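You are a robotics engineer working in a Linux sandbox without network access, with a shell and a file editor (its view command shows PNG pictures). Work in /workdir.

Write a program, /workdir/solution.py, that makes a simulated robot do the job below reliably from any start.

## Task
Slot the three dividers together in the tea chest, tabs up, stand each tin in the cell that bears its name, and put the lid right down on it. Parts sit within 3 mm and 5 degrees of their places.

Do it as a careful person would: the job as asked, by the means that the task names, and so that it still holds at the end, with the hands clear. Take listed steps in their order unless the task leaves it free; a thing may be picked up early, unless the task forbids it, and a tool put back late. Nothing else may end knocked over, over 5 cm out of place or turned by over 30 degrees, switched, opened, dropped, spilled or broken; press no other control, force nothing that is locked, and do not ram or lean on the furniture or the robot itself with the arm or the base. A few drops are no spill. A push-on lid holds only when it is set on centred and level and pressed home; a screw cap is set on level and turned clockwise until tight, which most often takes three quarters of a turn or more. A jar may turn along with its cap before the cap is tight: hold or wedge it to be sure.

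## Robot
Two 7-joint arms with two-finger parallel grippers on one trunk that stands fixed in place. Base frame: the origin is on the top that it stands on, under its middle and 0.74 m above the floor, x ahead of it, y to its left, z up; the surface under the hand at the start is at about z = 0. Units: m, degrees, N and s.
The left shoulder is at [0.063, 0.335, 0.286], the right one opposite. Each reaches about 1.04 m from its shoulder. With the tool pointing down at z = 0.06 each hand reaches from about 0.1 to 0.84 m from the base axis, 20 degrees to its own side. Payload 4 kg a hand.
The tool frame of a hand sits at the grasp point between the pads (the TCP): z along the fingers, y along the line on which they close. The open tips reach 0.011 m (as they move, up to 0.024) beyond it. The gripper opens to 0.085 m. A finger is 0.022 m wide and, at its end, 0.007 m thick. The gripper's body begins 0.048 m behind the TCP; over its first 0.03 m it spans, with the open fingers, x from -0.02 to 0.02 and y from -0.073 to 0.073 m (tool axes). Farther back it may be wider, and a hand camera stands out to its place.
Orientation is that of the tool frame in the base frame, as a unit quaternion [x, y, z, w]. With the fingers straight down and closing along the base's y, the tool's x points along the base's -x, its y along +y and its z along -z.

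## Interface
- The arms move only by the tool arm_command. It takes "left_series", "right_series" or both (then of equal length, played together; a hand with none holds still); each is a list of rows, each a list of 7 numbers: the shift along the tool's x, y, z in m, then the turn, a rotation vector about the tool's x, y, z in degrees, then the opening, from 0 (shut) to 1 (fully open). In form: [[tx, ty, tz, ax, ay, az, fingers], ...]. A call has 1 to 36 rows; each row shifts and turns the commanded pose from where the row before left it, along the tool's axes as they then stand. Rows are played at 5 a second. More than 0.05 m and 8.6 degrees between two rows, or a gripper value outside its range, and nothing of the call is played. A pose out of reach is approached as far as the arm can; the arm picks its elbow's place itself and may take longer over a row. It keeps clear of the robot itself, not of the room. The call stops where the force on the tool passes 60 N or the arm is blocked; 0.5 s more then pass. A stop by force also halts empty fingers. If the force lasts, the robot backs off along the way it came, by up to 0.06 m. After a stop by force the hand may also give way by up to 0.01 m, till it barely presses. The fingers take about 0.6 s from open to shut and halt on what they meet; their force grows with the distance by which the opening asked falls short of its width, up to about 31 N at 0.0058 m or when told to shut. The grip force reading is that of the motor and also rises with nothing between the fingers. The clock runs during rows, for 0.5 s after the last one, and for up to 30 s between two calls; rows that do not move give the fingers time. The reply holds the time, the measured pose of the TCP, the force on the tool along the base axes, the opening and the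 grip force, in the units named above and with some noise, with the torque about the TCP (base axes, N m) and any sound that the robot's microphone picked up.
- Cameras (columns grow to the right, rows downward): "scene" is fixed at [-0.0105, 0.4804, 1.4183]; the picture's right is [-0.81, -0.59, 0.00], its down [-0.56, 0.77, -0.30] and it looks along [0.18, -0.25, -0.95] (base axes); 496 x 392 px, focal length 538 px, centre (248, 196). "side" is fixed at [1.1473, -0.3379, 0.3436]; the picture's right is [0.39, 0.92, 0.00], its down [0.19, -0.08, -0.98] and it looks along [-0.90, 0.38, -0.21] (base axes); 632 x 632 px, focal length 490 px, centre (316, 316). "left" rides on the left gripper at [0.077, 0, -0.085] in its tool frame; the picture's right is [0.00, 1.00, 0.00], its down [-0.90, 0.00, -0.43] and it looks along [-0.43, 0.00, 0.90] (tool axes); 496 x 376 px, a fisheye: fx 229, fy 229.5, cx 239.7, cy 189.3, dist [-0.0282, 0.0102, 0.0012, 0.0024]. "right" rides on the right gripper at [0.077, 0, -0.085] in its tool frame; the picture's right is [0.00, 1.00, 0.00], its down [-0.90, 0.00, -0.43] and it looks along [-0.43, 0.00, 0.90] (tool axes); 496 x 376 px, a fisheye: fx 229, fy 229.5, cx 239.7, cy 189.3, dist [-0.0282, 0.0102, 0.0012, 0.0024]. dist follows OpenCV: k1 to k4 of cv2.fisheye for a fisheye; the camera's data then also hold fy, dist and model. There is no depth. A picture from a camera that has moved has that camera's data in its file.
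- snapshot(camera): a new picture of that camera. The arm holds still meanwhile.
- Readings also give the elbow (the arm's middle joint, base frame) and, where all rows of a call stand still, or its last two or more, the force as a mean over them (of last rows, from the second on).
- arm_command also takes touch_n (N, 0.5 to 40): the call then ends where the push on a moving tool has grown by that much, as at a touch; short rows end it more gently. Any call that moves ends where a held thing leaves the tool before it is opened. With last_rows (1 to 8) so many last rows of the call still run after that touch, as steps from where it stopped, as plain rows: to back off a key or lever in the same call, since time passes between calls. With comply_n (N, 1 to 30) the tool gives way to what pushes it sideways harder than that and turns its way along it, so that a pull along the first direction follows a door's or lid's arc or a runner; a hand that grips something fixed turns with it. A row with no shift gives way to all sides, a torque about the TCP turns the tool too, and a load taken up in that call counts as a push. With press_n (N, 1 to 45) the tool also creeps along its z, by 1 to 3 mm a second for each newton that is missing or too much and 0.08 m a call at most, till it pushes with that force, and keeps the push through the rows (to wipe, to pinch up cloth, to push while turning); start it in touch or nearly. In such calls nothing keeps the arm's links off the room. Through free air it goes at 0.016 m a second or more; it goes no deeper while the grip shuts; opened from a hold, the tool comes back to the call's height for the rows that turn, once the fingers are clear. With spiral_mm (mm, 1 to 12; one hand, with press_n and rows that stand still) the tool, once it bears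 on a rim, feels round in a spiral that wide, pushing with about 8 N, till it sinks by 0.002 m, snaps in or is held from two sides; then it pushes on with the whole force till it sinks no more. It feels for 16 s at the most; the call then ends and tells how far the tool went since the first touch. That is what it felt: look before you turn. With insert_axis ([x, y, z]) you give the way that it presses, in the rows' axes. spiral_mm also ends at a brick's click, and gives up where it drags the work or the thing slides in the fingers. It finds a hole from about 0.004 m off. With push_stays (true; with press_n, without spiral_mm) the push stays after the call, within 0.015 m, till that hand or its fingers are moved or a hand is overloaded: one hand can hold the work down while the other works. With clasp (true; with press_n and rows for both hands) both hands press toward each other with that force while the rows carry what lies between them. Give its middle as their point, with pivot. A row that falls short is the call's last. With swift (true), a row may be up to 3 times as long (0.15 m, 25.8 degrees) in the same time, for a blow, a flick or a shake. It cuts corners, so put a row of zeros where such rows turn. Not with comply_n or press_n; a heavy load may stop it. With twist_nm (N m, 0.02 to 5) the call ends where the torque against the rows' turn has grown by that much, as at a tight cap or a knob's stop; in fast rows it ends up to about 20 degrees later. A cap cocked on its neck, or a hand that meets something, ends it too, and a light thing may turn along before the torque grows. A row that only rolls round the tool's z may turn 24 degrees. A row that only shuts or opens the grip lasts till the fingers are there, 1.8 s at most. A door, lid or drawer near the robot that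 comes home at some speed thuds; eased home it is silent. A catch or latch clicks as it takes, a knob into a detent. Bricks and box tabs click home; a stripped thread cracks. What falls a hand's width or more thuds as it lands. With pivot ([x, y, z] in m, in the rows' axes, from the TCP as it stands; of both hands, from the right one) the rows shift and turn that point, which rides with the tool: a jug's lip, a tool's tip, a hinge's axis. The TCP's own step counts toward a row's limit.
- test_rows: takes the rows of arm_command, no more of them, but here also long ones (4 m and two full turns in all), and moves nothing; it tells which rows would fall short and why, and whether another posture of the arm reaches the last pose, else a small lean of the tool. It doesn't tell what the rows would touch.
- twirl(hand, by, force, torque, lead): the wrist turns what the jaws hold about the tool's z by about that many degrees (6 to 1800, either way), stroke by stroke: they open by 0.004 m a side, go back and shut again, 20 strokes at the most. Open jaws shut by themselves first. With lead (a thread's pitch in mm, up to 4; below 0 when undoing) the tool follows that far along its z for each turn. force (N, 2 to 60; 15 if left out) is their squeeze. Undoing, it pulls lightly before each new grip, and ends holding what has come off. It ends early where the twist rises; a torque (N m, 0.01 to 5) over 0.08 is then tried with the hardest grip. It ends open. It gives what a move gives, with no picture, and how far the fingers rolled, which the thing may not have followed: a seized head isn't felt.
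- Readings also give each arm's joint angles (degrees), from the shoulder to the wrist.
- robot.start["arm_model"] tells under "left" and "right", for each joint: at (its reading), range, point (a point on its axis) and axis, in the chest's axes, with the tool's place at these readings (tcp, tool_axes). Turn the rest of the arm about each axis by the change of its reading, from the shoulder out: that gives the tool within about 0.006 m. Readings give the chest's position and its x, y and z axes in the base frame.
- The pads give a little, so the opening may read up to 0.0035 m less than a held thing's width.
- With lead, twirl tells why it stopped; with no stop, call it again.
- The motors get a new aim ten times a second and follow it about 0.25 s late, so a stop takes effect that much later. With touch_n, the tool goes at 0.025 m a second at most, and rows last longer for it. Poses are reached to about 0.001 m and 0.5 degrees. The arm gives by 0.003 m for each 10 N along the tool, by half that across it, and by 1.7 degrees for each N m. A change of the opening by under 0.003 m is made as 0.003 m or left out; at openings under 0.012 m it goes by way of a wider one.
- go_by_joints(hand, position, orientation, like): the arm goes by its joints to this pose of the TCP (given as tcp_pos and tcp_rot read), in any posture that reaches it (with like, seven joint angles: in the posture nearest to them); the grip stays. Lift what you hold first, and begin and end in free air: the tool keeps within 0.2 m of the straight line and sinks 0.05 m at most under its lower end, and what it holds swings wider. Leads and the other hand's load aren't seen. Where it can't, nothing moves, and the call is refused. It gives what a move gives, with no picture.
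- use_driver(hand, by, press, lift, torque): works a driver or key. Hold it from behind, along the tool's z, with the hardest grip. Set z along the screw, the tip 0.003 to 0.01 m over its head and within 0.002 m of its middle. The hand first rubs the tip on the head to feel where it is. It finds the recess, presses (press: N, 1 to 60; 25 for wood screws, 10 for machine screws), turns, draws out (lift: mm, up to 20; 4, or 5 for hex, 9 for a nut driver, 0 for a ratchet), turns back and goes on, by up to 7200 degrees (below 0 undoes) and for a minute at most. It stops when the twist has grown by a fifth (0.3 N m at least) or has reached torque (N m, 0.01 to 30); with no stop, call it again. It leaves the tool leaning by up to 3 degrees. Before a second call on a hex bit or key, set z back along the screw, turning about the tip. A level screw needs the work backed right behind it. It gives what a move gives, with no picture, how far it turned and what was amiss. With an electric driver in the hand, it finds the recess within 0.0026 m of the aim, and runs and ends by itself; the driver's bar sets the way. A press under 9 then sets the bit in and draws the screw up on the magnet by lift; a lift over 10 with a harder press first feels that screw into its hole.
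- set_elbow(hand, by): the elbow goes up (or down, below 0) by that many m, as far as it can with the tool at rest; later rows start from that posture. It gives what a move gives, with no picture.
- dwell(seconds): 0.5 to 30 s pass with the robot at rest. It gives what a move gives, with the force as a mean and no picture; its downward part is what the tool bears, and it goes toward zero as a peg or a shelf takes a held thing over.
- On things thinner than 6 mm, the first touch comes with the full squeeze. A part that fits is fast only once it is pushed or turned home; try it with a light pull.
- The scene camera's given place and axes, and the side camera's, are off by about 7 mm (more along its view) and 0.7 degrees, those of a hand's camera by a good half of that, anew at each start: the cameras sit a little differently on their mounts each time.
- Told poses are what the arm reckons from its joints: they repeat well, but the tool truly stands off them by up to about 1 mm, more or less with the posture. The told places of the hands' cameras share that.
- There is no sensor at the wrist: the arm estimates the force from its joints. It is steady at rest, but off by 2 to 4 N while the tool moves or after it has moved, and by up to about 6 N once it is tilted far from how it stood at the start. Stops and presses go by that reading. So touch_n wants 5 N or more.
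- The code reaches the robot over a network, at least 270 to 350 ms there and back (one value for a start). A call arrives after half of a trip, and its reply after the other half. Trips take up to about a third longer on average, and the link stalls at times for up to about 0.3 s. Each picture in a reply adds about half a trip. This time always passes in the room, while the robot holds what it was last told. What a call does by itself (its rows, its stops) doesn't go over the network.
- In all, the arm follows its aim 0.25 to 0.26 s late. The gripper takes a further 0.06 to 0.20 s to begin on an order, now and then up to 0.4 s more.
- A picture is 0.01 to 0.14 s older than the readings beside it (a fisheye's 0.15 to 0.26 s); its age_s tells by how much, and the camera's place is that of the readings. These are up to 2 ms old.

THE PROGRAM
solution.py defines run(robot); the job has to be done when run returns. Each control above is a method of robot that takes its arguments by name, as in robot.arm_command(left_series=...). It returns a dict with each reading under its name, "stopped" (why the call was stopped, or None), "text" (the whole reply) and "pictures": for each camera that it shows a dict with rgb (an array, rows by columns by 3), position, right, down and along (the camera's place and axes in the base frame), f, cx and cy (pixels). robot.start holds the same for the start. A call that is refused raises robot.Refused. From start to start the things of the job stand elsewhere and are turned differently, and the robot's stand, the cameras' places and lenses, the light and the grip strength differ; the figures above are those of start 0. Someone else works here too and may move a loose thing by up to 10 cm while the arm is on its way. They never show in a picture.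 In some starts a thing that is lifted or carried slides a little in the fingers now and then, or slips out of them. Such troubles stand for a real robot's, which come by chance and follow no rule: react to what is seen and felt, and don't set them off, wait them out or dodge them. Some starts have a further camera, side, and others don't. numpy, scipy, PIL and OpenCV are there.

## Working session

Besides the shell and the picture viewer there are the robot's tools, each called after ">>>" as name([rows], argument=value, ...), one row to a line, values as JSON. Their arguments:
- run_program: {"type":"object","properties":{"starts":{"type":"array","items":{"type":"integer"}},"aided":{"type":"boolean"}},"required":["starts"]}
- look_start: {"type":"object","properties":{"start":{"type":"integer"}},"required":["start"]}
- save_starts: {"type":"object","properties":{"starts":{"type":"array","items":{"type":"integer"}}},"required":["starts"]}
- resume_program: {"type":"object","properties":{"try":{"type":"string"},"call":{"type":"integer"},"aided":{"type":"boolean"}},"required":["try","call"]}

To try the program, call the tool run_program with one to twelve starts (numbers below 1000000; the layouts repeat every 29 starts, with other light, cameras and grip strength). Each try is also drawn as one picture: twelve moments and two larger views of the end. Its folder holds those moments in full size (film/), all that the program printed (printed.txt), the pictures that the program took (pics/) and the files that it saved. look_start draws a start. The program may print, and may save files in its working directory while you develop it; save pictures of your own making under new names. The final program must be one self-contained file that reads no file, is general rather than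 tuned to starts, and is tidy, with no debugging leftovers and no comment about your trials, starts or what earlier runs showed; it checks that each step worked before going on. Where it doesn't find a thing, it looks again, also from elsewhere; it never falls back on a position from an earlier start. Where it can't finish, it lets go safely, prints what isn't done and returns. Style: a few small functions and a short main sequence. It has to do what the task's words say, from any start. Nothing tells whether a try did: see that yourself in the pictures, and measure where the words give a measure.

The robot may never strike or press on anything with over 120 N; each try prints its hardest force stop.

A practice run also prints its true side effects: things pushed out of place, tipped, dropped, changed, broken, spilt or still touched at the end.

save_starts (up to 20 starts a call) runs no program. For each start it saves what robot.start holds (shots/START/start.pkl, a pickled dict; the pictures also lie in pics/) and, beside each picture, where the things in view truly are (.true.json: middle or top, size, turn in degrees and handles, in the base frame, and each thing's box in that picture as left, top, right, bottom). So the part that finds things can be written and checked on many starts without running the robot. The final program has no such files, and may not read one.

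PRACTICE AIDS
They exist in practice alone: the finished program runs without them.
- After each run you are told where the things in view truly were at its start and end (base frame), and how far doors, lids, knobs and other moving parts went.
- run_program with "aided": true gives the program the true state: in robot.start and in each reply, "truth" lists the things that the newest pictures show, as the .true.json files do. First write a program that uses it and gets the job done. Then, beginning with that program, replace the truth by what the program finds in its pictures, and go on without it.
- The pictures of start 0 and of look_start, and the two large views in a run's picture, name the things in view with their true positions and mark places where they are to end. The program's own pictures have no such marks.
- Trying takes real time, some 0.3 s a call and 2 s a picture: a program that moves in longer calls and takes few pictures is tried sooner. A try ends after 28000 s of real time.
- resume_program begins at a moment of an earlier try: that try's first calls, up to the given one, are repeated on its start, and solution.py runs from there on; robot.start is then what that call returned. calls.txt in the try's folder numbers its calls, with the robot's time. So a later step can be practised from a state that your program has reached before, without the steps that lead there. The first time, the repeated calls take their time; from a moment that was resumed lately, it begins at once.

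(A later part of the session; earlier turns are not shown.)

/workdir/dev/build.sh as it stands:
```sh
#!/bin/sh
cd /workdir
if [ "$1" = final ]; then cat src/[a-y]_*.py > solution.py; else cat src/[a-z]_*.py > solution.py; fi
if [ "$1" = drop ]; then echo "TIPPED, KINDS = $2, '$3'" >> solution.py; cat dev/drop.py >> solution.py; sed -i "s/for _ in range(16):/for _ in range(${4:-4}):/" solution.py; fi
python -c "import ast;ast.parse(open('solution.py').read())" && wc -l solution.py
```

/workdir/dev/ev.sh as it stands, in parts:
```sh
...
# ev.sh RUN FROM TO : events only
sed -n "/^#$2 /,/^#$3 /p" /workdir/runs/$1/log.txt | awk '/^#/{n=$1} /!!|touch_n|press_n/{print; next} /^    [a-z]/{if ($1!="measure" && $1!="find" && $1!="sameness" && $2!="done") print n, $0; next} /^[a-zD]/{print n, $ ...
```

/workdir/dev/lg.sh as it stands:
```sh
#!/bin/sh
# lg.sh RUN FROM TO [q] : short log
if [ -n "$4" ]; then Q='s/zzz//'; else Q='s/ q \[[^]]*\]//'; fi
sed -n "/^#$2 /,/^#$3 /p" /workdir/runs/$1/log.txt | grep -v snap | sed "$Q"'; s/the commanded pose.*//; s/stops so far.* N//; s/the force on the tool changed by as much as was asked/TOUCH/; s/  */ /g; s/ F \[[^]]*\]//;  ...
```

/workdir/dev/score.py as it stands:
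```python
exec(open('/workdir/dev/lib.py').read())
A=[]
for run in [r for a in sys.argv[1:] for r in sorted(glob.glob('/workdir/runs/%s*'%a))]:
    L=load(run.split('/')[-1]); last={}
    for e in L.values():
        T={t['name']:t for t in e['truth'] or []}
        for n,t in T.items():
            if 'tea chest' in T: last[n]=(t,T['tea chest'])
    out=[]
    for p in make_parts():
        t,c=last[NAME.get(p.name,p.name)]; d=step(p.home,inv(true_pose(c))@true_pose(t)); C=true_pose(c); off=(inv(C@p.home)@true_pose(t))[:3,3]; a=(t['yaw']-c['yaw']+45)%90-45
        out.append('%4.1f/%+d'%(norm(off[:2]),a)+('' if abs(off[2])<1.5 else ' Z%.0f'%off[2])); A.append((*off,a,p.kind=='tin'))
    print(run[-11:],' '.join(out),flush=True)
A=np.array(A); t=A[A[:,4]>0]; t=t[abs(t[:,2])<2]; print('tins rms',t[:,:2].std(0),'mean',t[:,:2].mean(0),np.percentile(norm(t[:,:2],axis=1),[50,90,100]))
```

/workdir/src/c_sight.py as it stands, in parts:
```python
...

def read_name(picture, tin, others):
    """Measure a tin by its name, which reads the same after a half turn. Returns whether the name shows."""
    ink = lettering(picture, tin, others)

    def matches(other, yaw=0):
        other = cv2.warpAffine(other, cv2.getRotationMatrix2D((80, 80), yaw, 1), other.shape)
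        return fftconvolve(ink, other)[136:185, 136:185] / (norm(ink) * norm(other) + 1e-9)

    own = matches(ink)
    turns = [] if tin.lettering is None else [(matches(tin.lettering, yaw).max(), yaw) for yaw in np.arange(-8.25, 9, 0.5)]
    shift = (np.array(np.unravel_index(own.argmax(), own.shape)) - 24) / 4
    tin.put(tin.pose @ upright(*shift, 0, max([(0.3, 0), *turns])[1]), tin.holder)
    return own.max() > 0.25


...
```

```bash
cd /workdir; for r in runs/017*; do grep -h "read_name" $r/log.txt | sed 's/ tin//; s/read_name//; s/([0-9.]*s)//; s/  */ /g; s/True //; s/\(\.[0-9]\)[0-9]/\1/g' | tr '\n' '|'; echo; done; python dev/score.py 017; grep -h -B7 "^the lemon tin slipped" runs/01[67]*/log.txt | grep -v "TROUBLE\|snap\|pick_up done" | sed 's/ q \[[^]]*\]//; s/  */ /g; s/ F \[[^]]*\]//; s/([0-9.]*s)//; s/the commanded.*//; s/ (.* hand)//' | cut -c1-130 | head -44
```

```text
 lemon [-0.1 -0.0] -0.4 true [-0.2 -1.2] -1.0 | rooibos [-0.9 -1.3] 0.3 true [-1.2 -2.1] 0.0 | rooibos [-0.0 -0.7] -0.4 true [-0.4 -1.5] 0.0 | breakfast [ 1.1 -0.8] 0.5 true [ 1.3 -1.6] 1.0 | breakfast [-0.0 -0.5] -0.2 true [-0.0 -1.4] 0.0 | mint [ 0.9 -1.4] 0.8 true [ 0.2 -2.1] 0.0 | mint [ 0.5 -0.2] -0.3 true [-0.2 -1.3 ] -1.0 | assam [-0.1 -0.5] 0.5 true [-0.4 -1.6] 0.0 | earl grey [-0.5 -0.4] 0.0 true [-1.4 -1.2] 0.0 |
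 lemon [ 1.7 -0.5] 0.5 true [ 1.5 -0.7] -1.0 | lemon [0.1 0.2] -0.8 true [-0.1 0.2] -1.0 | rooibos [1.6 1.1] -1.7 true [1.7 0.7] -1.0 | rooibos [ 0.0 -0.0] 0.7 true [-0.1 -0.5] 1.0 | breakfast [ 1.6 -0.1] -0.2 true [ 2.2 -0.4] -1.0 | breakfast [0.1 0.0] -0.5 true [ 0.0 -0.3] -1.0 | mint [1.8 0.1 ] 1.1 true [2.6 0.2] 0.0 | mint [ 1.4 -0.5] 0.3 true [ 1.2 -0.1] 0.0 | assam [ 1.5 -1.4] -1.7 true [ 1.3 -0.8] -1.0 | assam [-0.3 -0.0] 0.8 true [-0.4 0.0] 1.0 | earl grey [2. 0.0] 0.2 true [1.9 0.1] 0.0 | earl grey [0.2 0.1 ] -0.5 true [ 0.5 -0.2] 0.0 |
 lemon [-1.4 0.5] 0.9 true [-1.4 0.9] 0.0 | lemon [ 0.0 -0.5] -0.8 true [ 0.5 -0.1] -1.0 | rooibos [-1.6 1.3] 0.0 true [-1.4 0.9 ] 0.0 | rooibos [ 0.4 -1.0] 0.2 true [ 0.5 -1.1] 0.0 | breakfast [-0.9 -0.5] 0.3 true [-0.4 -0.5] 0.0 | breakfast [0.7 0.1] 0.0 true [ 0.5 -0.5] 0.0 | mint [-1.4 -0.8] 0.8 true [-2.5 -0.0] -1.0 | mint [-0.5 0.9 ] -0.9 true [-1.5 0.9] -2.0 | assam [-0.7 0.1] -0.6 true [-1.5 -0.1] -1.0 | earl grey [-0.7 -0.0] 0.4 true [-1.5 -0.5] 0.0 |
 lemon [-1.0 1. ] -1.0 true [-1.1 1.0] 0.0 | lemon [0.3 0.3 ] 0.8 true [0.0 0.3 ] 1.0 | rooibos [2.7 1.0] 0.0 true [2.4 1.1] 0.0 | rooibos [-0.4 -0.3] -0.2 true [-0.2 -0.5] 0.0 | breakfast [0.9 1.2] -0.1 true [0.2 1.6] 0.0 | breakfast [-0.1 -0.1] 0.1 true [-0.4 0.4] 0.0 | mint [0.7 1.3] 0.5 true [0.4 1.8] 0.0 | mint [-0.4 0.7] -0.6 true [-0.3 0.6] 0.0 | assam [-0.5 1.7] 0.5 true [-0.1 2.0] 0.0 | assam [ 0.1 -0.3] -0.3 true [0.3 0.0] 0.0 | earl grey [0.1 1.1] 0.1 true [-0.0 2.0] 0.0 | earl grey [-0.1 0.1] -0.2 true [-0.8 0.8] 0.0 |
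017_start66  0.1/+0  0.0/+0  1.2/+0  1.3/-1  1.7/+0  1.4/+0  1.3/-1  1.7/+0  1.8/+0  1.0/+0
017_start67  0.3/+0  0.0/+0  0.7/+0  0.3/-1  0.5/+1  0.3/-1  1.3/+0  0.4/+1  0.6/+0  0.0/+0
017_start68  0.5/+0  0.0/+0  0.6/-1  0.5/-1  1.2/+0  0.8/+0  1.8/-2  1.5/-1  1.6/+0  1.0/+0
017_start69  0.1/+0  1.0/+0  0.5/+0  0.3/+1  0.6/+0  0.7/+0  0.7/+0  0.3/+0  1.2/+0  1.0/+0
tins rms [0.69 0.75] mean [-0.31 -0.37] [0.96 1.67 1.84]
#85 t284 L arm 4 [446.6 256.2 107.5] w32.6 
#86 t288 L arm 12 [446.7 256. 72.3] w32.6 {'touch_n': 8} 
#87 t289 L arm 2 [447. 256. 72.5] w15.9 
 fit lemon tin 0.80 [446.32 255.02 -0.35 0.02 0.11 3.41] true [447. 256.] z0 yaw -176.0 tilt 0 
#89 t292 L arm 7 [447.4 256.2 117.3] w0.0 !! stopped in row 7: the held thing left the tool; 
the lemon tin slipped out of the fingers
--
#112 t397 L arm 4 [366.2 190.5 108.6] w32.4 
#113 t400 L arm 12 [365.8 190.9 73.6] w32.4 {'touch_n': 8} 
#114 t402 L arm 2 [366.1 190.8 73.9] w15.1 
 fit lemon tin 0.60 [365.18 190.37 0.13 0.12 0.04 115.57] true [366. 192.] z0 yaw 115.0 tilt 0 
#116 t405 L arm 7 [365.8 190.1 115.6] w0.0 !! stopped in row 6: the held thing left the tool; 
the lemon tin slipped out of the fingers
--
#88 t310 L arm 4 [484.9 39.4 107.8] w31.9 
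#89 t313 L arm 12 [485.1 38.8 72.7] w31.9 {'touch_n': 8} 
#90 t315 L arm 2 [485.2 38.8 73. ] w15.2 
 fit lemon tin 0.62 [484.25 40.7 0.19 0.17 -0.01 136.35] true [485. 39.] z0 yaw -44.0 tilt 0 
#92 t318 L arm 7 [485.7 38.5 116.9] w0.0 !! stopped in row 6: the held thing left the tool; 
the lemon tin slipped out of the fingers
--
#92 t334 L arm 4 [338.1 182. 107.8] w32.3 
#93 t337 L arm 12 [338.4 181.8 72.7] w31.9 {'touch_n': 8} 
#94 t338 L arm 2 [338.5 181.7 72.8] w15.2 
 fit lemon tin 0.62 [339.15 183.33 -0.12 0.03 0.07 54.02] true [338. 182.] z0 yaw 53.0 tilt 0 
#96 t341 L arm 7 [338.4 182.1 117.7] w0.0 !! stopped in row 7: the held thing left the tool; 
the lemon tin slipped out of the fingers
--
#105 t357 L arm 4 [ 328.7 -219.2 107.8] w31.6 
#106 t361 L arm 12 [ 328.2 -219.4 73.5] w31.6 {'touch_n': 8} 
#107 t362 L arm 2 [ 327.9 -219.2 73.4] w15.2 
 fit lemon tin 0.80 [ 327.72 -219.17 0.22 0.06 0.02 118.06] true [ 328. -218.] z0 yaw 117.0 tilt 0 
#109 t364 L arm 7 [ 327.7 -219.1 118.3] w0.0 !! stopped in row 7: the held thing left the tool; 
the lemon tin slipped out of the fingers
--
#95 t330 L arm 2 [372.9 54.3 72.3] w16.1 
 fit lemon tin 0.62 [373.99 54.57 -0.53 -0.03 0.01 47.75] true [373. 55.] z0 yaw 48.0 tilt 0 
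#97 t333 L arm 7 [373. 54.5 117.2] w16.1 
#98 t335 L arm 36 [372.5 53.2 173. ] w0.0 !! heard: thud stopped in row 7: the held thing left the tool; 
the lemon tin slipped out of the fingers
--
#113 t406 L arm 2 [373.5 54.3 72.7] w15.2 
 fit lemon tin 0.65 [374.25 55.59 -0. 0. -0. 48.48] true [374. 55.] z0 yaw 49.0 tilt 0 
#115 t409 L arm 7 [373.1 54.2 117.8] w15.2 
```

```bash
cd /workdir; dev/lg.sh 017_start67 109 145 | grep -v "measure\|L arm.*w85\|R arm.*w85" | cut -c1-200
```

```text
#109 t364 L arm 7 [ 327.7 -219.1 118.3] w0.0 !! stopped in row 7 (left hand): the held thing left the tool; 
 TROUBLE in pick_up the lemon tin slipped out of the fingers
the lemon tin slipped out of the fingers
#110 t371 L arm 31 [399.5 501.5 269.8] w0.0 
 locate lemon tin [2.1 0.8] spot [ 327.55 -219.1 45.12] centre [ 318.43 -218.6 31. ] up [-0. -0. 1.] x [ 0.5 -0.87 -0. ] true [ 320. -218.] z0 yaw 120
 choose_grip lemon tin left 16 [606.29 -64.78 72. 4.87 0. -0. -0. ] 
#122 t434 L arm 31 [ 317.4 -216.9 128.5] w31.6 
#123 t435 L arm 4 [ 317.7 -217.5 108.5] w31.6 
#124 t438 L arm 12 [ 317.3 -217.1 73.1] w31.6 {'touch_n': 8} 
#125 t440 L arm 2 [ 317.3 -217.1 73.2] w0.0 
#126 t441 L arm 2 [ 317.3 -217.1 73.1] w32.0 
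#127 t444 L arm 8 [ 316.9 -217.3 128.2] w32.0 
 TROUBLE in pick_up the lemon tin was missed by the fingers
the lemon tin was missed by the fingers
#128 t451 L arm 31 [399.2 501.2 270. ] w32.0 
 locate lemon tin [2.32 0.73] spot [ 318.43 -218.6 -0. ] centre [ 298.04 -281.09 31. ] up [-0. 0. 1.] x [-0.49 0.87 -0. ] true [ 300. -280.] z0 yaw 11
 choose_grip lemon tin right 16 [242.93 11.64 72. 122.56 -0. -0. 0. ] 
#140 t503 R arm 28 [ 299.2 -279.9 127.1] w32.0 
#141 t505 R arm 4 [ 299.4 -280. 107.6] w32.0 
#142 t508 R arm 12 [ 299.2 -279.9 72.2] w32.0 {'touch_n': 8} 
#143 t510 R arm 2 [ 299.3 -279.9 72.3] w15.2 
 fit lemon tin 0.73 [ 298.29 -281.31 -0. -0. -0. 118.76] true [ 300. -280.] z0 yaw 119.0 tilt 0 
#145 t512 R arm 7 [ 299.1 -280.3 117. ] w15.2 
```

```bash
cd /workdir; dev/build.sh
```

```text
1598 solution.py
```

>>> run_program(starts=[70,71,72,73,74,75,76,77], aided=true)

```text
start 70: the program ran to its end; ended at 751 s after 235 calls; force stops 0; side effects: none; picture: runs/018_start70/film.png
truly, at the start (base frame, m): tea chest middle [0.291, 0.033, 0.027], turned 107.0 degrees; mint tin middle [0.203, 0.401, 0.031], turned 118.0 degrees; assam tin middle [0.495, 0.265, 0.031], turned 134.0 degrees; earl grey tin middle [0.078, 0.104, 0.031], turned 148.0 degrees; lemon tin middle [0.268, 0.236, 0.031], turned -51.0 degrees; rooibos tin middle [0.125, 0.227, 0.031], turned 112.0 degrees; breakfast tin middle [0.363, 0.506, 0.031], turned 163.0 degrees; twin tab divider middle [0.202, -0.191, 0.035], turned -170.0 degrees; long divider middle [0.194, -0.147, 0.035], turned -170.0 degrees; middle tab divider middle [0.209, -0.236, 0.035], turned -170.0 degrees; tea chest lid middle [0.316, -0.398, 0.028], turned 167.0 degrees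; divider stand middle [0.202, -0.191, 0.011], turned 100.0 degrees
truly, at the end (base frame, m): tea chest middle [0.292, 0.033, 0.027], turned 108.0 degrees; mint tin middle [0.346, -0.034, 0.041], turned -72.0 degrees; assam tin middle [0.329, 0.023, 0.041], turned 108.0 degrees; earl grey tin middle [0.305, 0.099, 0.041], turned 108.0 degrees; lemon tin middle [0.288, -0.052, 0.041], turned -71.0 degrees; rooibos tin middle [0.27, 0.004, 0.041], turned 108.0 degrees; breakfast tin middle [0.246, 0.081, 0.041], turned 108.0 degrees; twin tab divider middle [0.309, -0.022, 0.039], turned -162.0 degrees; long divider middle [0.293, 0.033, 0.039], turned 108.0 degrees; middle tab divider middle [0.287, 0.048, 0.039], turned -162.0 degrees; tea chest lid middle [0.292, 0.034, 0.074], turned 107.0 degrees; mug middle [0.06, -0.55, 0.048], turned -140.0 degrees; mug middle [0.06, 0.55, 0.048], turned -140.0 degrees
#97 t321 the lemon tin is not where it was

start 71: the program ran to its end; ended at 697 s after 221 calls; force stops 0; side effects: none; picture: runs/018_start71/film.png
truly, at the start (base frame, m): tea chest middle [0.373, -0.006, 0.027], turned 7.0 degrees; mint tin middle [0.219, 0.281, 0.031], turned -31.0 degrees; assam tin middle [0.476, 0.278, 0.031], turned 175.0 degrees; earl grey tin middle [0.349, 0.149, 0.031], turned 97.0 degrees; lemon tin middle [0.498, 0.179, 0.031], turned 80.0 degrees; rooibos tin middle [0.175, 0.164, 0.031], turned 79.0 degrees; breakfast tin middle [0.461, 0.434, 0.031], turned -66.0 degrees; twin tab divider middle [0.4, -0.235, 0.035], turned -177.0 degrees; long divider middle [0.397, -0.19, 0.035], turned -177.0 degrees; middle tab divider middle [0.402, -0.28, 0.035], turned -177.0 degrees; tea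 chest lid middle [0.366, -0.506, 0.028], turned -127.0 degrees; divider stand middle [0.4, -0.235, 0.011], turned 93.0 degrees
truly, at the end (base frame, m): tea chest middle [0.373, -0.006, 0.027], turned 7.0 degrees; mint tin middle [0.297, -0.046, 0.041], turned -173.0 degrees; assam tin middle [0.357, -0.039, 0.041], turned -173.0 degrees; earl grey tin middle [0.437, -0.029, 0.041], turned 6.0 degrees; lemon tin middle [0.292, 0.015, 0.041], turned 6.0 degrees; rooibos tin middle [0.35, 0.02, 0.041], turned 7.0 degrees; breakfast tin middle [0.43, 0.031, 0.041], turned -174.0 degrees; twin tab divider middle [0.316, -0.013, 0.039], turned 97.0 degrees; long divider middle [0.373, -0.006, 0.039], turned 7.0 degrees; middle tab divider middle [0.389, -0.005, 0.039], turned 97.0 degrees; tea chest lid middle [0.374, -0.006, 0.074], turned -173.0 degrees; divider stand middle [0.399, -0.236, 0.011], turned 93.0 degrees; mug middle [0.06, 0.5, 0.048], turned -140.0 degrees; mug middle [0.06, -0.6, 0.048], turned -140.0 degrees

start 72: the program ran to its end; ended at 727 s after 239 calls; force stops 0; side effects: none; picture: runs/018_start72/film.png
truly, at the start (base frame, m): tea chest middle [0.341, -0.004, 0.027], turned 168.0 degrees; mint tin middle [0.136, 0.39, 0.031], turned 81.0 degrees; assam tin middle [0.456, 0.194, 0.031], turned 43.0 degrees; earl grey tin middle [0.16, 0.108, 0.031], turned -175.0 degrees; lemon tin middle [0.291, 0.174, 0.031], turned 100.0 degrees; rooibos tin middle [0.181, 0.292, 0.031], turned -1.0 degrees; breakfast tin middle [0.418, 0.431, 0.031], turned -32.0 degrees; twin tab divider middle [0.433, -0.214, 0.035], turned -173.0 degrees; long divider middle [0.427, -0.169, 0.035], turned -173.0 degrees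; middle tab divider middle [0.439, -0.258, 0.035], turned -173.0 degrees; tea chest lid middle [0.414, -0.397, 0.028], turned 165.0 degrees; divider stand middle [0.433, -0.214, 0.011], turned 97.0 degrees
truly, at the end (base frame, m): tea chest middle [0.341, -0.004, 0.027], turned 168.0 degrees; mint tin middle [0.427, 0.009, 0.041], turned -13.0 degrees; assam tin middle [0.369, 0.022, 0.041], turned 168.0 degrees; earl grey tin middle [0.291, 0.038, 0.041], turned -12.0 degrees; lemon tin middle [0.413, -0.051, 0.041], turned 167.0 degrees; rooibos tin middle [0.356, -0.036, 0.041], turned 168.0 degrees; breakfast tin middle [0.276, -0.02, 0.041], turned -12.0 degrees; twin tab divider middle [0.398, -0.017, 0.039], turned -102.0 degrees; long divider middle [0.341, -0.004, 0.039], turned 168.0 degrees; middle tab divider middle [0.326, -0.001, 0.039], turned -102.0 degrees; tea chest lid middle [0.342, -0.003, 0.074], turned 168.0 degrees; divider stand middle [0.433, -0.214, 0.011], turned 97.0 degrees; mug middle [0.06, 0.55, 0.048], turned -140.0 degrees; mug middle [0.06, -0.55, 0.048], turned -140.0 degrees

start 73: the program ran to its end; ended at 739 s after 240 calls; force stops 0; side effects: none; picture: runs/018_start73/film.png
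truly, at the start (base frame, m): tea chest middle [0.283, 0.018, 0.027], turned -18.0 degrees; mint tin middle [0.308, 0.409, 0.031], turned 102.0 degrees; assam tin middle [0.39, 0.314, 0.031], turned -172.0 degrees; earl grey tin middle [0.213, 0.227, 0.031], turned 4.0 degrees; lemon tin middle [0.515, 0.095, 0.031], turned -112.0 degrees; rooibos tin middle [0.198, 0.338, 0.031], turned 158.0 degrees; breakfast tin middle [0.452, 0.467, 0.031], turned 6.0 degrees; twin tab divider middle [0.259, -0.205, 0.035], turned -179.0 degrees; long divider middle [0.258, -0.16, 0.035], turned -179.0 degrees; middle tab divider middle [0.26, -0.25, 0.035], turned -179.0 degrees; tea chest lid middle [0.255, -0.417, 0.028], turned 82.0 degrees; divider stand middle [0.259, -0.205, 0.011], turned 91.0 degrees
truly, at the end (base frame, m): tea chest middle [0.283, 0.018, 0.027], turned -18.0 degrees; mint tin middle [0.199, 0.014, 0.041], turned -17.0 degrees; assam tin middle [0.254, -0.004, 0.041], turned 163.0 degrees; earl grey tin middle [0.33, -0.028, 0.041], turned 162.0 degrees; lemon tin middle [0.216, 0.071, 0.041], turned -17.0 degrees; rooibos tin middle [0.271, 0.054, 0.041], turned -16.0 degrees; breakfast tin middle [0.349, 0.03, 0.041], turned 163.0 degrees; twin tab divider middle [0.228, 0.036, 0.039], turned 72.0 degrees; long divider middle [0.283, 0.018, 0.039], turned -18.0 degrees; middle tab divider middle [0.297, 0.013, 0.039], turned 73.0 degrees; tea chest lid middle [0.284, 0.018, 0.074], turned 162.0 degrees; mug middle [0.06, -0.55, 0.048], turned -140.0 degrees; mug middle [0.06, 0.55, 0.048], turned -140.0 degrees; divider stand middle [0.259, -0.204, 0.011], turned 91.0 degrees

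start 74: the program ran to its end; ended at 784 s after 254 calls; force stops 0; side effects: none; picture: runs/018_start74/film.png
truly, at the start (base frame, m): tea chest middle [0.299, 0.15, 0.027], turned -2.0 degrees; mint tin middle [0.533, -0.213, 0.031], turned -89.0 degrees; assam tin middle [0.143, -0.202, 0.031], turned -112.0 degrees; earl grey tin middle [0.499, 0.04, 0.031], turned -25.0 degrees; lemon tin middle [0.295, -0.039, 0.031], turned 11.0 degrees; rooibos tin middle [0.399, -0.135, 0.031], turned -108.0 degrees; breakfast tin middle [0.366, -0.325, 0.031], turned -140.0 degrees; twin tab divider middle [0.381, 0.383, 0.035], turned 6.0 degrees; long divider middle [0.386, 0.338, 0.035], turned 6.0 degrees; middle tab divider middle [0.376, 0.427, 0.035], turned 6.0 degrees; tea chest lid middle [0.322, 0.55, 0.028], turned -2.0 degrees; divider stand middle [0.381, 0.383, 0.011], turned -84.0 degrees; mug middle [0.59, 0.7, 0.048], turned 40.0 degrees
truly, at the end (base frame, m): tea chest middle [0.299, 0.151, 0.027], turned -2.0 degrees; mint tin middle [0.219, 0.125, 0.041], turned 178.0 degrees; assam tin middle [0.277, 0.121, 0.041], turned 178.0 degrees; earl grey tin middle [0.358, 0.118, 0.041], turned 178.0 degrees; lemon tin middle [0.221, 0.186, 0.041], turned -3.0 degrees; rooibos tin middle [0.28, 0.182, 0.041], turned 178.0 degrees; breakfast tin middle [0.36, 0.18, 0.041], turned 178.0 degrees; twin tab divider middle [0.242, 0.153, 0.039], turned -92.0 degrees; long divider middle [0.299, 0.151, 0.039], turned -2.0 degrees; middle tab divider middle [0.315, 0.15, 0.039], turned 88.0 degrees; tea chest lid middle [0.3, 0.151, 0.074], turned -2.0 degrees; divider stand middle [0.381, 0.383, 0.011], turned -83.0 degrees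; mug middle [0.59, -0.4, 0.048], turned 40.0 degrees; mug middle [0.59, 0.7, 0.048], turned 40.0 degrees
#134 t404 the breakfast tin was missed by the fingers

start 75: the program ran to its end; ended at 727 s after 244 calls; force stops 0; side effects: none; picture: runs/018_start75/film.png
truly, at the start (base frame, m): tea chest middle [0.227, -0.036, 0.027], turned -168.0 degrees; mint tin middle [0.277, 0.373, 0.031], turned 99.0 degrees; assam tin middle [0.329, 0.264, 0.031], turned -174.0 degrees; earl grey tin middle [0.174, 0.17, 0.031], turned -82.0 degrees; lemon tin middle [0.276, 0.095, 0.031], turned 79.0 degrees; rooibos tin middle [0.22, 0.266, 0.031], turned 145.0 degrees; breakfast tin middle [0.52, 0.409, 0.031], turned -14.0 degrees; twin tab divider middle [0.248, -0.253, 0.035], turned 152.0 degrees; long divider middle [0.269, -0.213, 0.035], turned 152.0 degrees; middle tab divider middle [0.228, -0.293, 0.035], turned 152.0 degrees; tea chest lid middle [0.294, -0.456, 0.028], turned -18.0 degrees; divider stand middle [0.248, -0.253, 0.011], turned 62.0 degrees
truly, at the end (base frame, m): tea chest middle [0.227, -0.036, 0.027], turned -168.0 degrees; mint tin middle [0.299, 0.009, 0.041], turned 12.0 degrees; assam tin middle [0.241, -0.002, 0.041], turned 12.0 degrees; earl grey tin middle [0.163, -0.018, 0.041], turned 11.0 degrees; lemon tin middle [0.311, -0.051, 0.041], turned -167.0 degrees; rooibos tin middle [0.254, -0.062, 0.041], turned -169.0 degrees; breakfast tin middle [0.175, -0.08, 0.041], turned 12.0 degrees; twin tab divider middle [0.283, -0.025, 0.039], turned 102.0 degrees; long divider middle [0.226, -0.036, 0.039], turned -168.0 degrees; middle tab divider middle [0.212, -0.04, 0.039], turned -79.0 degrees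; tea chest lid middle [0.228, -0.036, 0.074], turned 12.0 degrees; divider stand middle [0.248, -0.252, 0.011], turned 63.0 degrees; mug middle [0.01, -0.55, 0.048], turned -140.0 degrees

start 76: the program ran to its end; ended at 636 s after 208 calls; force stops 0; side effects: none; picture: runs/018_start76/film.png
truly, at the start (base frame, m): tea chest middle [0.279, 0.001, 0.027], turned -176.0 degrees; mint tin middle [0.466, -0.46, 0.031], turned -152.0 degrees; assam tin middle [0.325, -0.348, 0.031], turned -76.0 degrees; earl grey tin middle [0.417, -0.249, 0.031], turned 72.0 degrees; lemon tin middle [0.253, -0.215, 0.031], turned -62.0 degrees; rooibos tin middle [0.47, -0.364, 0.031], turned 112.0 degrees; breakfast tin middle [0.246, -0.423, 0.031], turned -80.0 degrees; twin tab divider middle [0.35, 0.195, 0.035], turned 13.0 degrees; long divider middle [0.36, 0.151, 0.035], turned 13.0 degrees; middle tab divider middle [0.34, 0.239, 0.035], turned 13.0 degrees; tea chest lid middle [0.346, 0.369, 0.028], turned -5.0 degrees; divider stand middle [0.35, 0.195, 0.011], turned -77.0 degrees; mug middle [0.59, -0.6, 0.048], turned 40.0 degrees
truly, at the end (base frame, m): tea chest middle [0.279, 0.002, 0.027], turned -176.0 degrees; mint tin middle [0.358, 0.038, 0.041], turned -176.0 degrees; assam tin middle [0.299, 0.034, 0.041], turned 5.0 degrees; earl grey tin middle [0.219, 0.028, 0.041], turned -176.0 degrees; lemon tin middle [0.361, -0.023, 0.041], turned 5.0 degrees; rooibos tin middle [0.304, -0.027, 0.041], turned -176.0 degrees; breakfast tin middle [0.224, -0.032, 0.041], turned 4.0 degrees; twin tab divider middle [0.337, 0.006, 0.039], turned -86.0 degrees; long divider middle [0.28, 0.002, 0.039], turned -176.0 degrees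; middle tab divider middle [0.264, 0.001, 0.039], turned -86.0 degrees; tea chest lid middle [0.28, 0.001, 0.074], turned -176.0 degrees; mug middle [0.59, 0.5, 0.048], turned 40.0 degrees; mug middle [0.59, -0.6, 0.048], turned 40.0 degrees; divider stand middle [0.35, 0.195, 0.011], turned -77.0 degrees

start 77: the program ran to its end; ended at 2331 s after 571 calls; force stops 0; side effects: none; picture: runs/018_start77/film.png
truly, at the start (base frame, m): tea chest middle [0.395, 0.005, 0.027], turned -170.0 degrees; mint tin middle [0.353, 0.397, 0.031], turned 90.0 degrees; assam tin middle [0.336, 0.27, 0.031], turned 74.0 degrees; earl grey tin middle [0.193, 0.251, 0.031], turned 76.0 degrees; lemon tin middle [0.396, 0.155, 0.031], turned -123.0 degrees; rooibos tin middle [0.22, 0.359, 0.031], turned 143.0 degrees; breakfast tin middle [0.439, 0.443, 0.031], turned -29.0 degrees; twin tab divider middle [0.23, -0.209, 0.035], turned -166.0 degrees; long divider middle [0.22, -0.165, 0.035], turned -166.0 degrees; middle tab divider middle [0.241, -0.253, 0.035], turned -166.0 degrees; tea chest lid middle [0.398, -0.449, 0.028], turned 146.0 degrees; divider stand middle [0.23, -0.209, 0.011], turned 104.0 degrees
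truly, at the end (base frame, m): tea chest middle [0.395, 0.005, 0.027], turned -170.0 degrees; mint tin middle [0.353, 0.397, 0.031], turned 90.0 degrees; assam tin middle [0.336, 0.27, 0.031], turned 74.0 degrees; earl grey tin middle [0.193, 0.251, 0.031], turned 76.0 degrees; lemon tin middle [0.396, 0.155, 0.031], turned -123.0 degrees; rooibos tin middle [0.22, 0.359, 0.031], turned 143.0 degrees; breakfast tin middle [0.439, 0.443, 0.031], turned -29.0 degrees; twin tab divider middle [0.452, 0.014, 0.039], turned 100.0 degrees; long divider middle [0.22, -0.165, 0.035], turned -166.0 degrees; middle tab divider middle [0.457, 0.336, 0.003], turned 54.0 degrees; tea chest lid middle [0.398, -0.449, 0.028], turned 146.0 degrees; mug middle [0.06, -0.55, 0.048], turned -140.0 degrees; mug middle [0.06, 0.55, 0.048], turned -140.0 degrees; divider stand middle [0.23, -0.209, 0.011], turned 104.0 degrees
#74 t241 the long divider is not seen in the hand
#100 t343 the long divider is not seen in the hand
#153 t555 the long divider is not seen in the hand
#155 t566 the long divider slipped out of the fingers
#200 t747 the long divider is not seen in the hand
#253 t946 the long divider is not seen in the hand
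#274 t1032 the long divider is not seen in the hand
#323 t1218 the long divider is not seen in the hand
#344 t1305 the long divider is not seen in the hand
#412 t1577 there is no room for the hands
#428 t1643 there is no way to look at a thing
#498 t1966 the long divider was not found
#570 t2303 the long divider was not found
#571 t2330 not done: long divider, middle tab divider, lemon tin, rooibos tin, breakfast tin, mint tin, assam tin, earl grey tin, lid
```

```bash
cd /workdir; ls; wc -l src/*; ls runs | tail -20; grep "find stand" runs/018_start77/log.txt | head
```

```text
dev
pics
runs
shots
solution.py
src
start0
  101 src/a_geometry.py
  241 src/b_things.py
  392 src/c_sight.py
  337 src/d_arms.py
  167 src/e_bench.py
  278 src/f_job.py
   82 src/z_debug.py
 1598 total
016_start58
016_start59
016_start60
016_start61
016_start62
016_start63
016_start64
016_start65
017_start66
017_start67
017_start68
017_start69
018_start70
018_start71
018_start72
018_start73
018_start74
018_start75
018_start76
018_start77
    find stand [ 231.18 -207.35    0.41   -0.17   -0.03   13.01] true [ 230. -209.] z0 yaw 104.0 tilt 0 (13.6s)
    find stand [ 231.22 -206.61    0.36    0.05    0.02   13.04] true [ 230. -209.] z0 yaw 104.0 tilt 0 (11.9s)
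    find stand [ 231.11 -207.72    0.35    0.02   -0.02   13.15] true [ 230. -209.] z0 yaw 104.0 tilt 0 (9.0s)
    find stand [ 231.54 -206.33    0.43    0.03    0.03   13.02] true [ 230. -209.] z0 yaw 104.0 tilt 0 (11.1s)
    find stand [ 231.01 -207.71    0.53    0.06    0.02   13.14] true [ 230. -209.] z0 yaw 104.0 tilt 0 (7.5s)
    find stand [ 231.24 -207.47    0.17   -0.05   -0.02   13.23] true [ 230. -209.] z0 yaw 104.0 tilt 0 (7.4s)
    find stand [ 231.39 -206.46    0.26    0.05    0.03   13.03] true [ 230. -209.] z0 yaw 104.0 tilt 0 (8.5s)
    find stand [ 231.12 -207.83    0.63    0.08   -0.01   13.17] true [ 230. -209.] z0 yaw 104.0 tilt 0 (7.0s)
    find stand [ 231.19 -207.76    0.11   -0.06   -0.03   13.1 ] true [ 230. -209.] z0 yaw 104.0 tilt 0 (8.0s)
    find stand [ 230.93 -207.59    0.28    0.11    0.02   13.17] true [ 230. -209.] z0 yaw 104.0 tilt 0 (8.4s)
```

```bash
cd /workdir; cat src/a_geometry.py src/b_things.py
```

```text
"""Slot the dividers into the tea chest, stand the tins in their cells and put the lid on.

Lengths are in mm and angles in degrees; a pose is a 4 x 4 matrix. Every thing is a few painted
boxes. It is found by its colours and then measured by fitting its edges to a hand's picture.
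"""
from collections import namedtuple
from contextlib import suppress
from copy import copy
from functools import cached_property, lru_cache
from itertools import product

import cv2
import numpy as np
from numpy.linalg import inv, norm
from scipy.signal import fftconvolve
from scipy.spatial.transform import Rotation


class Trouble(Exception):
    """A step did not work."""


class Blocked(Trouble):
    """A hand has no way to get there."""


class Lost(Trouble):
    """A part is not where it should be."""


# ---------------------------------------------------------------- poses

def pose(shift=(0, 0, 0), turn=(0, 0, 0)):
    matrix = np.eye(4)
    matrix[:3, :3] = Rotation.from_rotvec(np.array(turn, float), degrees=True).as_matrix()
    matrix[:3, 3] = shift
    return matrix


def upright(x=0, y=0, z=0, yaw=0):
    return pose((x, y, z), (0, 0, yaw))


def raised(place, by):
    return upright(z=by) @ place


def drawn_back(tool, by):
    return tool @ pose((0, 0, -by))


def levelled(place):
    """The pose set flat on the table."""
    return upright(*place[:2, 3], 0, np.degrees(np.arctan2(place[1, 0], place[0, 0])))


def laying_down(place):
    """The least turn that lays a pose on one of its sides."""
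    side = max([*place[:3, :3].T, *-place[:3, :3].T], key=lambda axis: axis[2])
    return pose(turn=Rotation.align_vectors([(0, 0, 1)], [side])[0].as_rotvec(degrees=True))


def turned(place, turn, centre):
    return pose(centre) @ turn @ pose(-centre) @ place


def pointing_down(x, y, z, yaw, lean=0):
    """A tool pose; the camera stands out toward yaw, and the wrist leans that way."""
    return upright(x, y, z, yaw) @ pose(turn=(180, 0, 0)) @ pose(turn=(0, -lean, 0))


def step(start, end):
    """Shift and turn from one pose to another, in the axes of the first."""
    change = inv(start) @ end
    return np.r_[change[:3, 3], Rotation.from_matrix(change[:3, :3]).as_rotvec(degrees=True)]


def near(start, end, mm, degrees):
    change = step(start, end)
    return norm(change[:3]) <= mm and norm(change[3:]) <= degrees


def carry(place, points):
    """The points as placed by a pose, or by each of several poses."""
    if place.ndim == 3:
        return points @ place[:, :3, :3].transpose(0, 2, 1) + place[:, None, :3, 3]
    return points @ place[:3, :3].T + place[:3, 3]


def unit(vectors):
    return vectors / (norm(vectors, axis=-1, keepdims=True) + 1e-12)


def dot(a, b):
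    return (a * b).sum(-1)


def wrap(angle):
    return (angle + 180) % 360 - 180


# ---------------------------------------------------------------- the things

# Linear RGB, as a share of the table's. No edge is measured against the first two.
PAINTS = {
    "vague": (0.1, 0.1, 0.1), "brass": (0.55, 0.36, 0.07), "table": (1, 1, 1),
    "walnut": (0.26, 0.15, 0.10), "oak": (0.44, 0.27, 0.14), "maple": (1.0, 0.8, 0.52),
    "mint": (0.16, 0.36, 0.16), "assam": (0.82, 0.16, 0.13), "earl grey": (0.14, 0.28, 0.62),
    "lemon": (0.92, 0.66, 0.15), "rooibos": (1.05, 0.42, 0.14), "breakfast": (0.09, 0.09, 0.10),
}
PAINT = {name: number for number, name in enumerate(PAINTS)}
COLOURS = np.array(list(PAINTS.values()))

Grip = namedtuple("Grip", "tool width worth")  # the tool's pose on a part, what the fingers close on, and how well

TIP = 24                               # how far the fingers reach beyond the TCP at the most
FLOOR, LEDGE, RIM = 10, 46, 54         # heights in the chest: floor, outer wall and lining
GROOVES = (-57.5, 15.5)                # where the two cross dividers stand
CELLS = {"lemon": (-80, 30.5, 34), "rooibos": (-21, 30.5, 62), "breakfast": (59, 30.5, 76),
         "mint": (-80, -30.5, 34), "assam": (-21, -30.5, 62), "earl grey": (59, -30.5, 76)}


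def mirrored(boxes):
    """Boxes (x0, x1, y0, y1, z0, z1, paint) and their mirror images in x and y."""
    return list(dict.fromkeys((*sorted((i * b[0], i * b[1])), *sorted((j * b[2], j * b[3])), *b[4:])
                              for b in boxes for i in (1, -1) for j in (1, -1)))


def ring(outer, inner, bottom, top, paint):
    return mirrored([(-outer[0], outer[0], inner[1], outer[1], bottom, top, paint),
                     (inner[0], outer[0], -outer[1], outer[1], bottom, top, paint)])


def between_slots(half_length, slots):
    ends = [-half_length, *(x + side for x in slots for side in (-3.5, 3.5)), half_length]
    return list(zip(ends[::2], ends[1::2]))


def chest_boxes():
    lining = [(a, b, *y, FLOOR, RIM, "maple") for a, b in between_slots(104, GROOVES)
              for y in ((58.5, 62.5), (-62.5, -58.5))]
    labels = [(x - length / 2 - 2, x + length / 2 + 2, y - 27, y + 27, FLOOR, FLOOR + 0.3, name)
              for name, (x, y, length) in CELLS.items()]
    return ([(-111, 111, -69.5, 69.5, 0, FLOOR, "walnut")] + lining + labels
            + ring((111, 69.5), (104, 62.5), 0, LEDGE, "walnut")
            + mirrored([(100, 104, 3.5, 62.5, FLOOR, RIM, "maple")]))


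def divider_boxes(half_length, slots_below, slots_above, tabs, half_tab):
    spans = [(*x, 0, 20, "maple") for x in between_slots(half_length, slots_below)]
    spans += [(*x, 20, 40, "maple") for x in between_slots(half_length, slots_above)]
    for x in tabs:
        flat = half_tab - 6
        spans += [(x - flat, x + flat, 40, 58, "maple"),
                  (x - half_tab, x - flat, 40, 58, "vague"), (x + flat, x + half_tab, 40, 58, "vague")]
    return [(a, b, -2.5, 2.5, *rest) for a, b, *rest in spans]


def stand_boxes():
    rails = [(-55, 55, y + 3.3, y + 9.8, 6, 22, "oak") for y in (-45, 0, 45)]
    return mirrored([(-55, 55, -65, 65, 0, 6, "oak")] + rails)


def lid_boxes():
    return (ring((111, 69.5), (95, 53.3), 29, 35, "walnut") + ring((111, 69.5), (106, 64.5), 0, 29, "walnut")
            + [(-16, 16, -69.5, 69.5, 29, 35, "walnut"), (-13, 13, -13, 13, 35, 56, "brass")])


def tin_boxes(name):
    half = CELLS[name][2] / 2
    return [(-half, half, -25, 25, 0, 46, name), (-8, 8, -8, 8, 46, 62, "brass")]


def finger_reach(opening):
    return np.sqrt(57 ** 2 - (opening / 2 - 6) ** 2) - 33


def gripper_boxes(opening):
    inner, tip = opening / 2, finger_reach(opening)
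    boxes = mirrored([(-11, 11, inner, inner + 8, tip - 38, tip), (-13, 13, inner, inner + 14, tip - 38, tip - 16),
                      (-15, 15, inner, inner + 32, tip - 60, tip - 34), (-20, 20, inner / 2 + 3, 73, -78, tip - 52),
                      (-20, 20, -73, 73, -78, -50), (-42, 42, -42, 42, -200, -85)])
    camera = 55, 105, -25, 25, -120, -68
    return [(*box, "vague") for box in (*boxes, camera)]


class Thing:
    """Boxes at a pose; a thing that rests in or on a holder moves with it."""

    def __init__(self, name, boxes, rounding=0.7, faintest_edge=0.07, symmetric=True):
        self.name, self.rounding, self.faintest_edge, self.known_edges = name, rounding, faintest_edge, {}
        self.flips = (0, 180) if symmetric else (0,)
        corners = np.array([box[:6] for box in boxes], float)
        self.low, self.high = corners[:, 0::2], corners[:, 1::2]
        self.paint = np.array([PAINT[box[6]] for box in boxes])
        self.holder = self.local = None

    @property
    def pose(self):
        if self.holder is None:
            return self.local
        return None if self.holder.pose is None else self.holder.pose @ self.local

    def put(self, place, holder=None):
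        self.holder = holder
        self.local = place if holder is None else inv(holder.pose) @ place

    def edges(self, spacing):
        """Points along the boxes' edges, each with the normals of the two faces that meet there."""
        if spacing not in self.known_edges:
            found, axes = [], np.eye(3)
            for (low, high), axis, i, j in product(zip(self.low, self.high), range(3), (1, -1), (1, -1)):
                middle, half = (low + high) / 2, (high - low) / 2
                count = int(2 * half[axis] / spacing + 0.5)
                first, second = i * axes[axis - 1], j * axes[axis - 2]
                for along in (np.arange(count) * 2 + 1) / max(count, 1) - 1:
                    found.append((middle + half * (first + second + along * axes[axis]), first, second))
            self.known_edges[spacing] = np.array(found).transpose(1, 0, 2)
        return self.known_edges[spacing]

    def hit(self, origin, rays):
        """Range and paint of the surface that each ray meets first, and whether it faces up."""
        place = inv(self.pose)
        start, slopes = carry(place, origin), 1 / (rays @ place[:3, :3].T + 1e-12)
        reach, paint, top = np.full(len(rays), np.inf), np.full(len(rays), PAINT["table"]), np.ones(len(rays), bool)
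        which = np.arange(len(rays))
        for low, high, hull in (self.low.min(0)[None], self.high.max(0)[None], True), (self.low, self.high, False):
            a, b = (low - start) * slopes[which, None], (high - start) * slopes[which, None]
            enter, leave = np.minimum(a, b), np.maximum(a, b).min(2)
            met = np.where((enter.max(2) <= leave) & ((leave if hull else enter.max(2)) > 0), enter.max(2), np.inf)
            rows = np.nonzero(np.isfinite(met.min(1)))[0]
            which, box = which[rows], met[rows].argmin(1)
        reach[which], paint[which], top[which] = met[rows, box], self.paint[box], enter[rows, box].argmax(1) == 2
        return reach, paint, top

    def gaps(self, points, most):
        """How far each point is from the thing, as far as that is below `most`."""
        own, gaps = carry(inv(self.pose), points), np.full(len(points), float(most))
        close = ((own > self.low.min(0) - most) & (own < self.high.max(0) + most)).all(1)
        own = own[close, None]
        gaps[close] = norm(np.maximum(np.maximum(self.low - own, own - self.high), 0), axis=2).min(1, initial=most)
        return gaps


class Part(Thing):
    """A thing that goes into the chest or onto it.

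    home: its pose there. entry: its poses on the way in, from home. grips: those with which it can
    go in. rough_grips: those for picking it up where it has fallen over.
    """

    def __init__(self, name, boxes, home, entry, grips, rough_grips=(), **looks):
        super().__init__(name, boxes, **looks)
        self.home, self.entry, self.grips, self.rough_grips = home, entry, grips, rough_grips
        self.kind, self.lost_at, self.missed_at, self.lettering = name.split()[-1], None, [], None

    @cached_property
    def inside(self):
        """Random points in the part, most of them near its surface, and their paints."""
        dice, sizes = np.random.default_rng(0), np.prod(self.high - self.low, axis=1) ** 0.5 * (self.paint != PAINT["vague"])
        box = dice.choice(len(sizes), 200, p=sizes / sizes.sum())
        return self.low[box] + 1 + dice.beta(0.5, 0.5, (200, 3)) * (self.high - self.low - 2)[box], self.paint[box]

    def lose(self, how):
        """From now on the part may lie in any way, somewhere near its last place."""
        self.lost_at = self.pose
        self.put(None)
        return Lost(f"the {self.name} {how}")


def grips_from_above(spots, height, width, yaws, leans):
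    """Grips with the fingers around a spot and their lowest corner at that height."""
    return [Grip(drawn_back(pointing_down(x, 0, height + dot(abs(upright(yaw=lean)[0, :2]), (7, 11)), yaw, lean), TIP - 7), width, 1)
            for x, yaw, lean in product(spots, yaws, leans)]


def grips_around(places, width, leans, depths, worth=1):
    """Grips that close along the y of a place; depths maps how far beyond it the fingertips go to its worth."""
    return [Grip(drawn_back(place @ pointing_down(0, 0, 0, yaw, lean), finger_reach(width) - depth), width, worth * depths[depth])
            for place, depth, yaw, lean in product(places, depths, (0, 180), leans)]


def make_divider(name, half_length, layout, home, spots, edge_spots, **looks):
    """A divider goes in with one end low, which slides to its wall before the other end follows."""
    pitch = (0, -np.degrees(2.5 / half_length), 0)
    entry = [pose((1.6, 0, 50), pitch), pose((1.6, 0, 36), pitch), pose((-1, 0, 36), pitch), pose((-0.5, 0, 31))]
    rough, rolls = [], np.add.outer((0, 180), (0, 20, -20, 40, -40)).ravel()
    for x in edge_spots:
        height = 58 if x in layout[2] else 40
        leaves_room = max(abs(x - spot) for spot in spots) > 50
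        rough += grips_around([pose((x, 0, height / 2), (90, 0, 0))], height, rolls, {8: 1, 1.7: 0.8, -0.5: 0.05}, 1 if leaves_room else 0.5)
        rough += grips_around([upright(x, 0, z) for z in (12, height - 12)], 5, range(0, 360, 30), {3: 0.5})
    return Part(name + " divider", divider_boxes(half_length, *layout), home, entry,
                grips_from_above(spots, 30, 5, (0, 180), (0, 12, -12)), rough, **looks)


def knob_grips(height, width):
    return grips_from_above([0], height + 2, width, range(0, 360, 15), (0, 10, -10, 20, -20, 30, -30, 38, -38))


def make_tin(name, x, y, length):
    rough = []
    for yaw, width in (0, 50), (90, length):
        rough += grips_around([upright(z=20, yaw=yaw)], width, range(75, 286, 15), {6: 1, -8: 0.6})
        rough += grips_around([upright(z=59, yaw=yaw)], 16, (60, 75, 90, -90, -75, -60), {7: 0.3})
    return Part(name + " tin", tin_boxes(name), upright(x, y, FLOOR), [upright(z=66)], knob_grips(46, 16), rough,
                rounding=2.5, faintest_edge=0.2)


def make_parts():
    """The parts in the order in which they go in: slots that open upward have to be there first."""
    across = [upright(x, 0, FLOOR, 90) for x in GROOVES]
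    return [make_divider("twin tab", 62, ([], [0], [-30, 30], 15), across[0], (-28, 28), (30, -30, 0, 58, -58)),
            make_divider("long", 103.5, (GROOVES[:1], GROOVES[1:], [-21], 20), upright(z=FLOOR), [-17],
                         (35, 60, -75, 90, -92, -21), symmetric=False),
            make_divider("middle tab", 62, ([0], [], [0], 20), across[1], (-21, 21), (36, -36, 52, -52, 0)),
            *(make_tin(name, *cell) for name, cell in CELLS.items()),
            Part("lid", lid_boxes(), upright(z=LEDGE), [upright(z=18)], knob_grips(35, 26))]


def gripper(opening, tool):
    fingers = Thing("gripper", gripper_boxes(opening))
    fingers.put(tool)
    return fingers


def gaps_to(things, points, most):
    return np.min([thing.gaps(points, most) for thing in things], axis=0)


def heights(things, points):
    """The height of the table, or of what stands on it, at each of the points."""
    eye = np.r_[points[0, :2], 1e6]
    return (eye[2] - first_hit(things, eye, unit(points - eye))[0]).clip(0)


def first_hit(things, origin, rays):
    hits = np.array([thing.hit(origin, rays) for thing in things], float)
    reach, paint, top = hits[hits[:, 0].argmin(0), :, np.arange(len(rays))].T
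    return reach, paint.astype(int), top > 0
```

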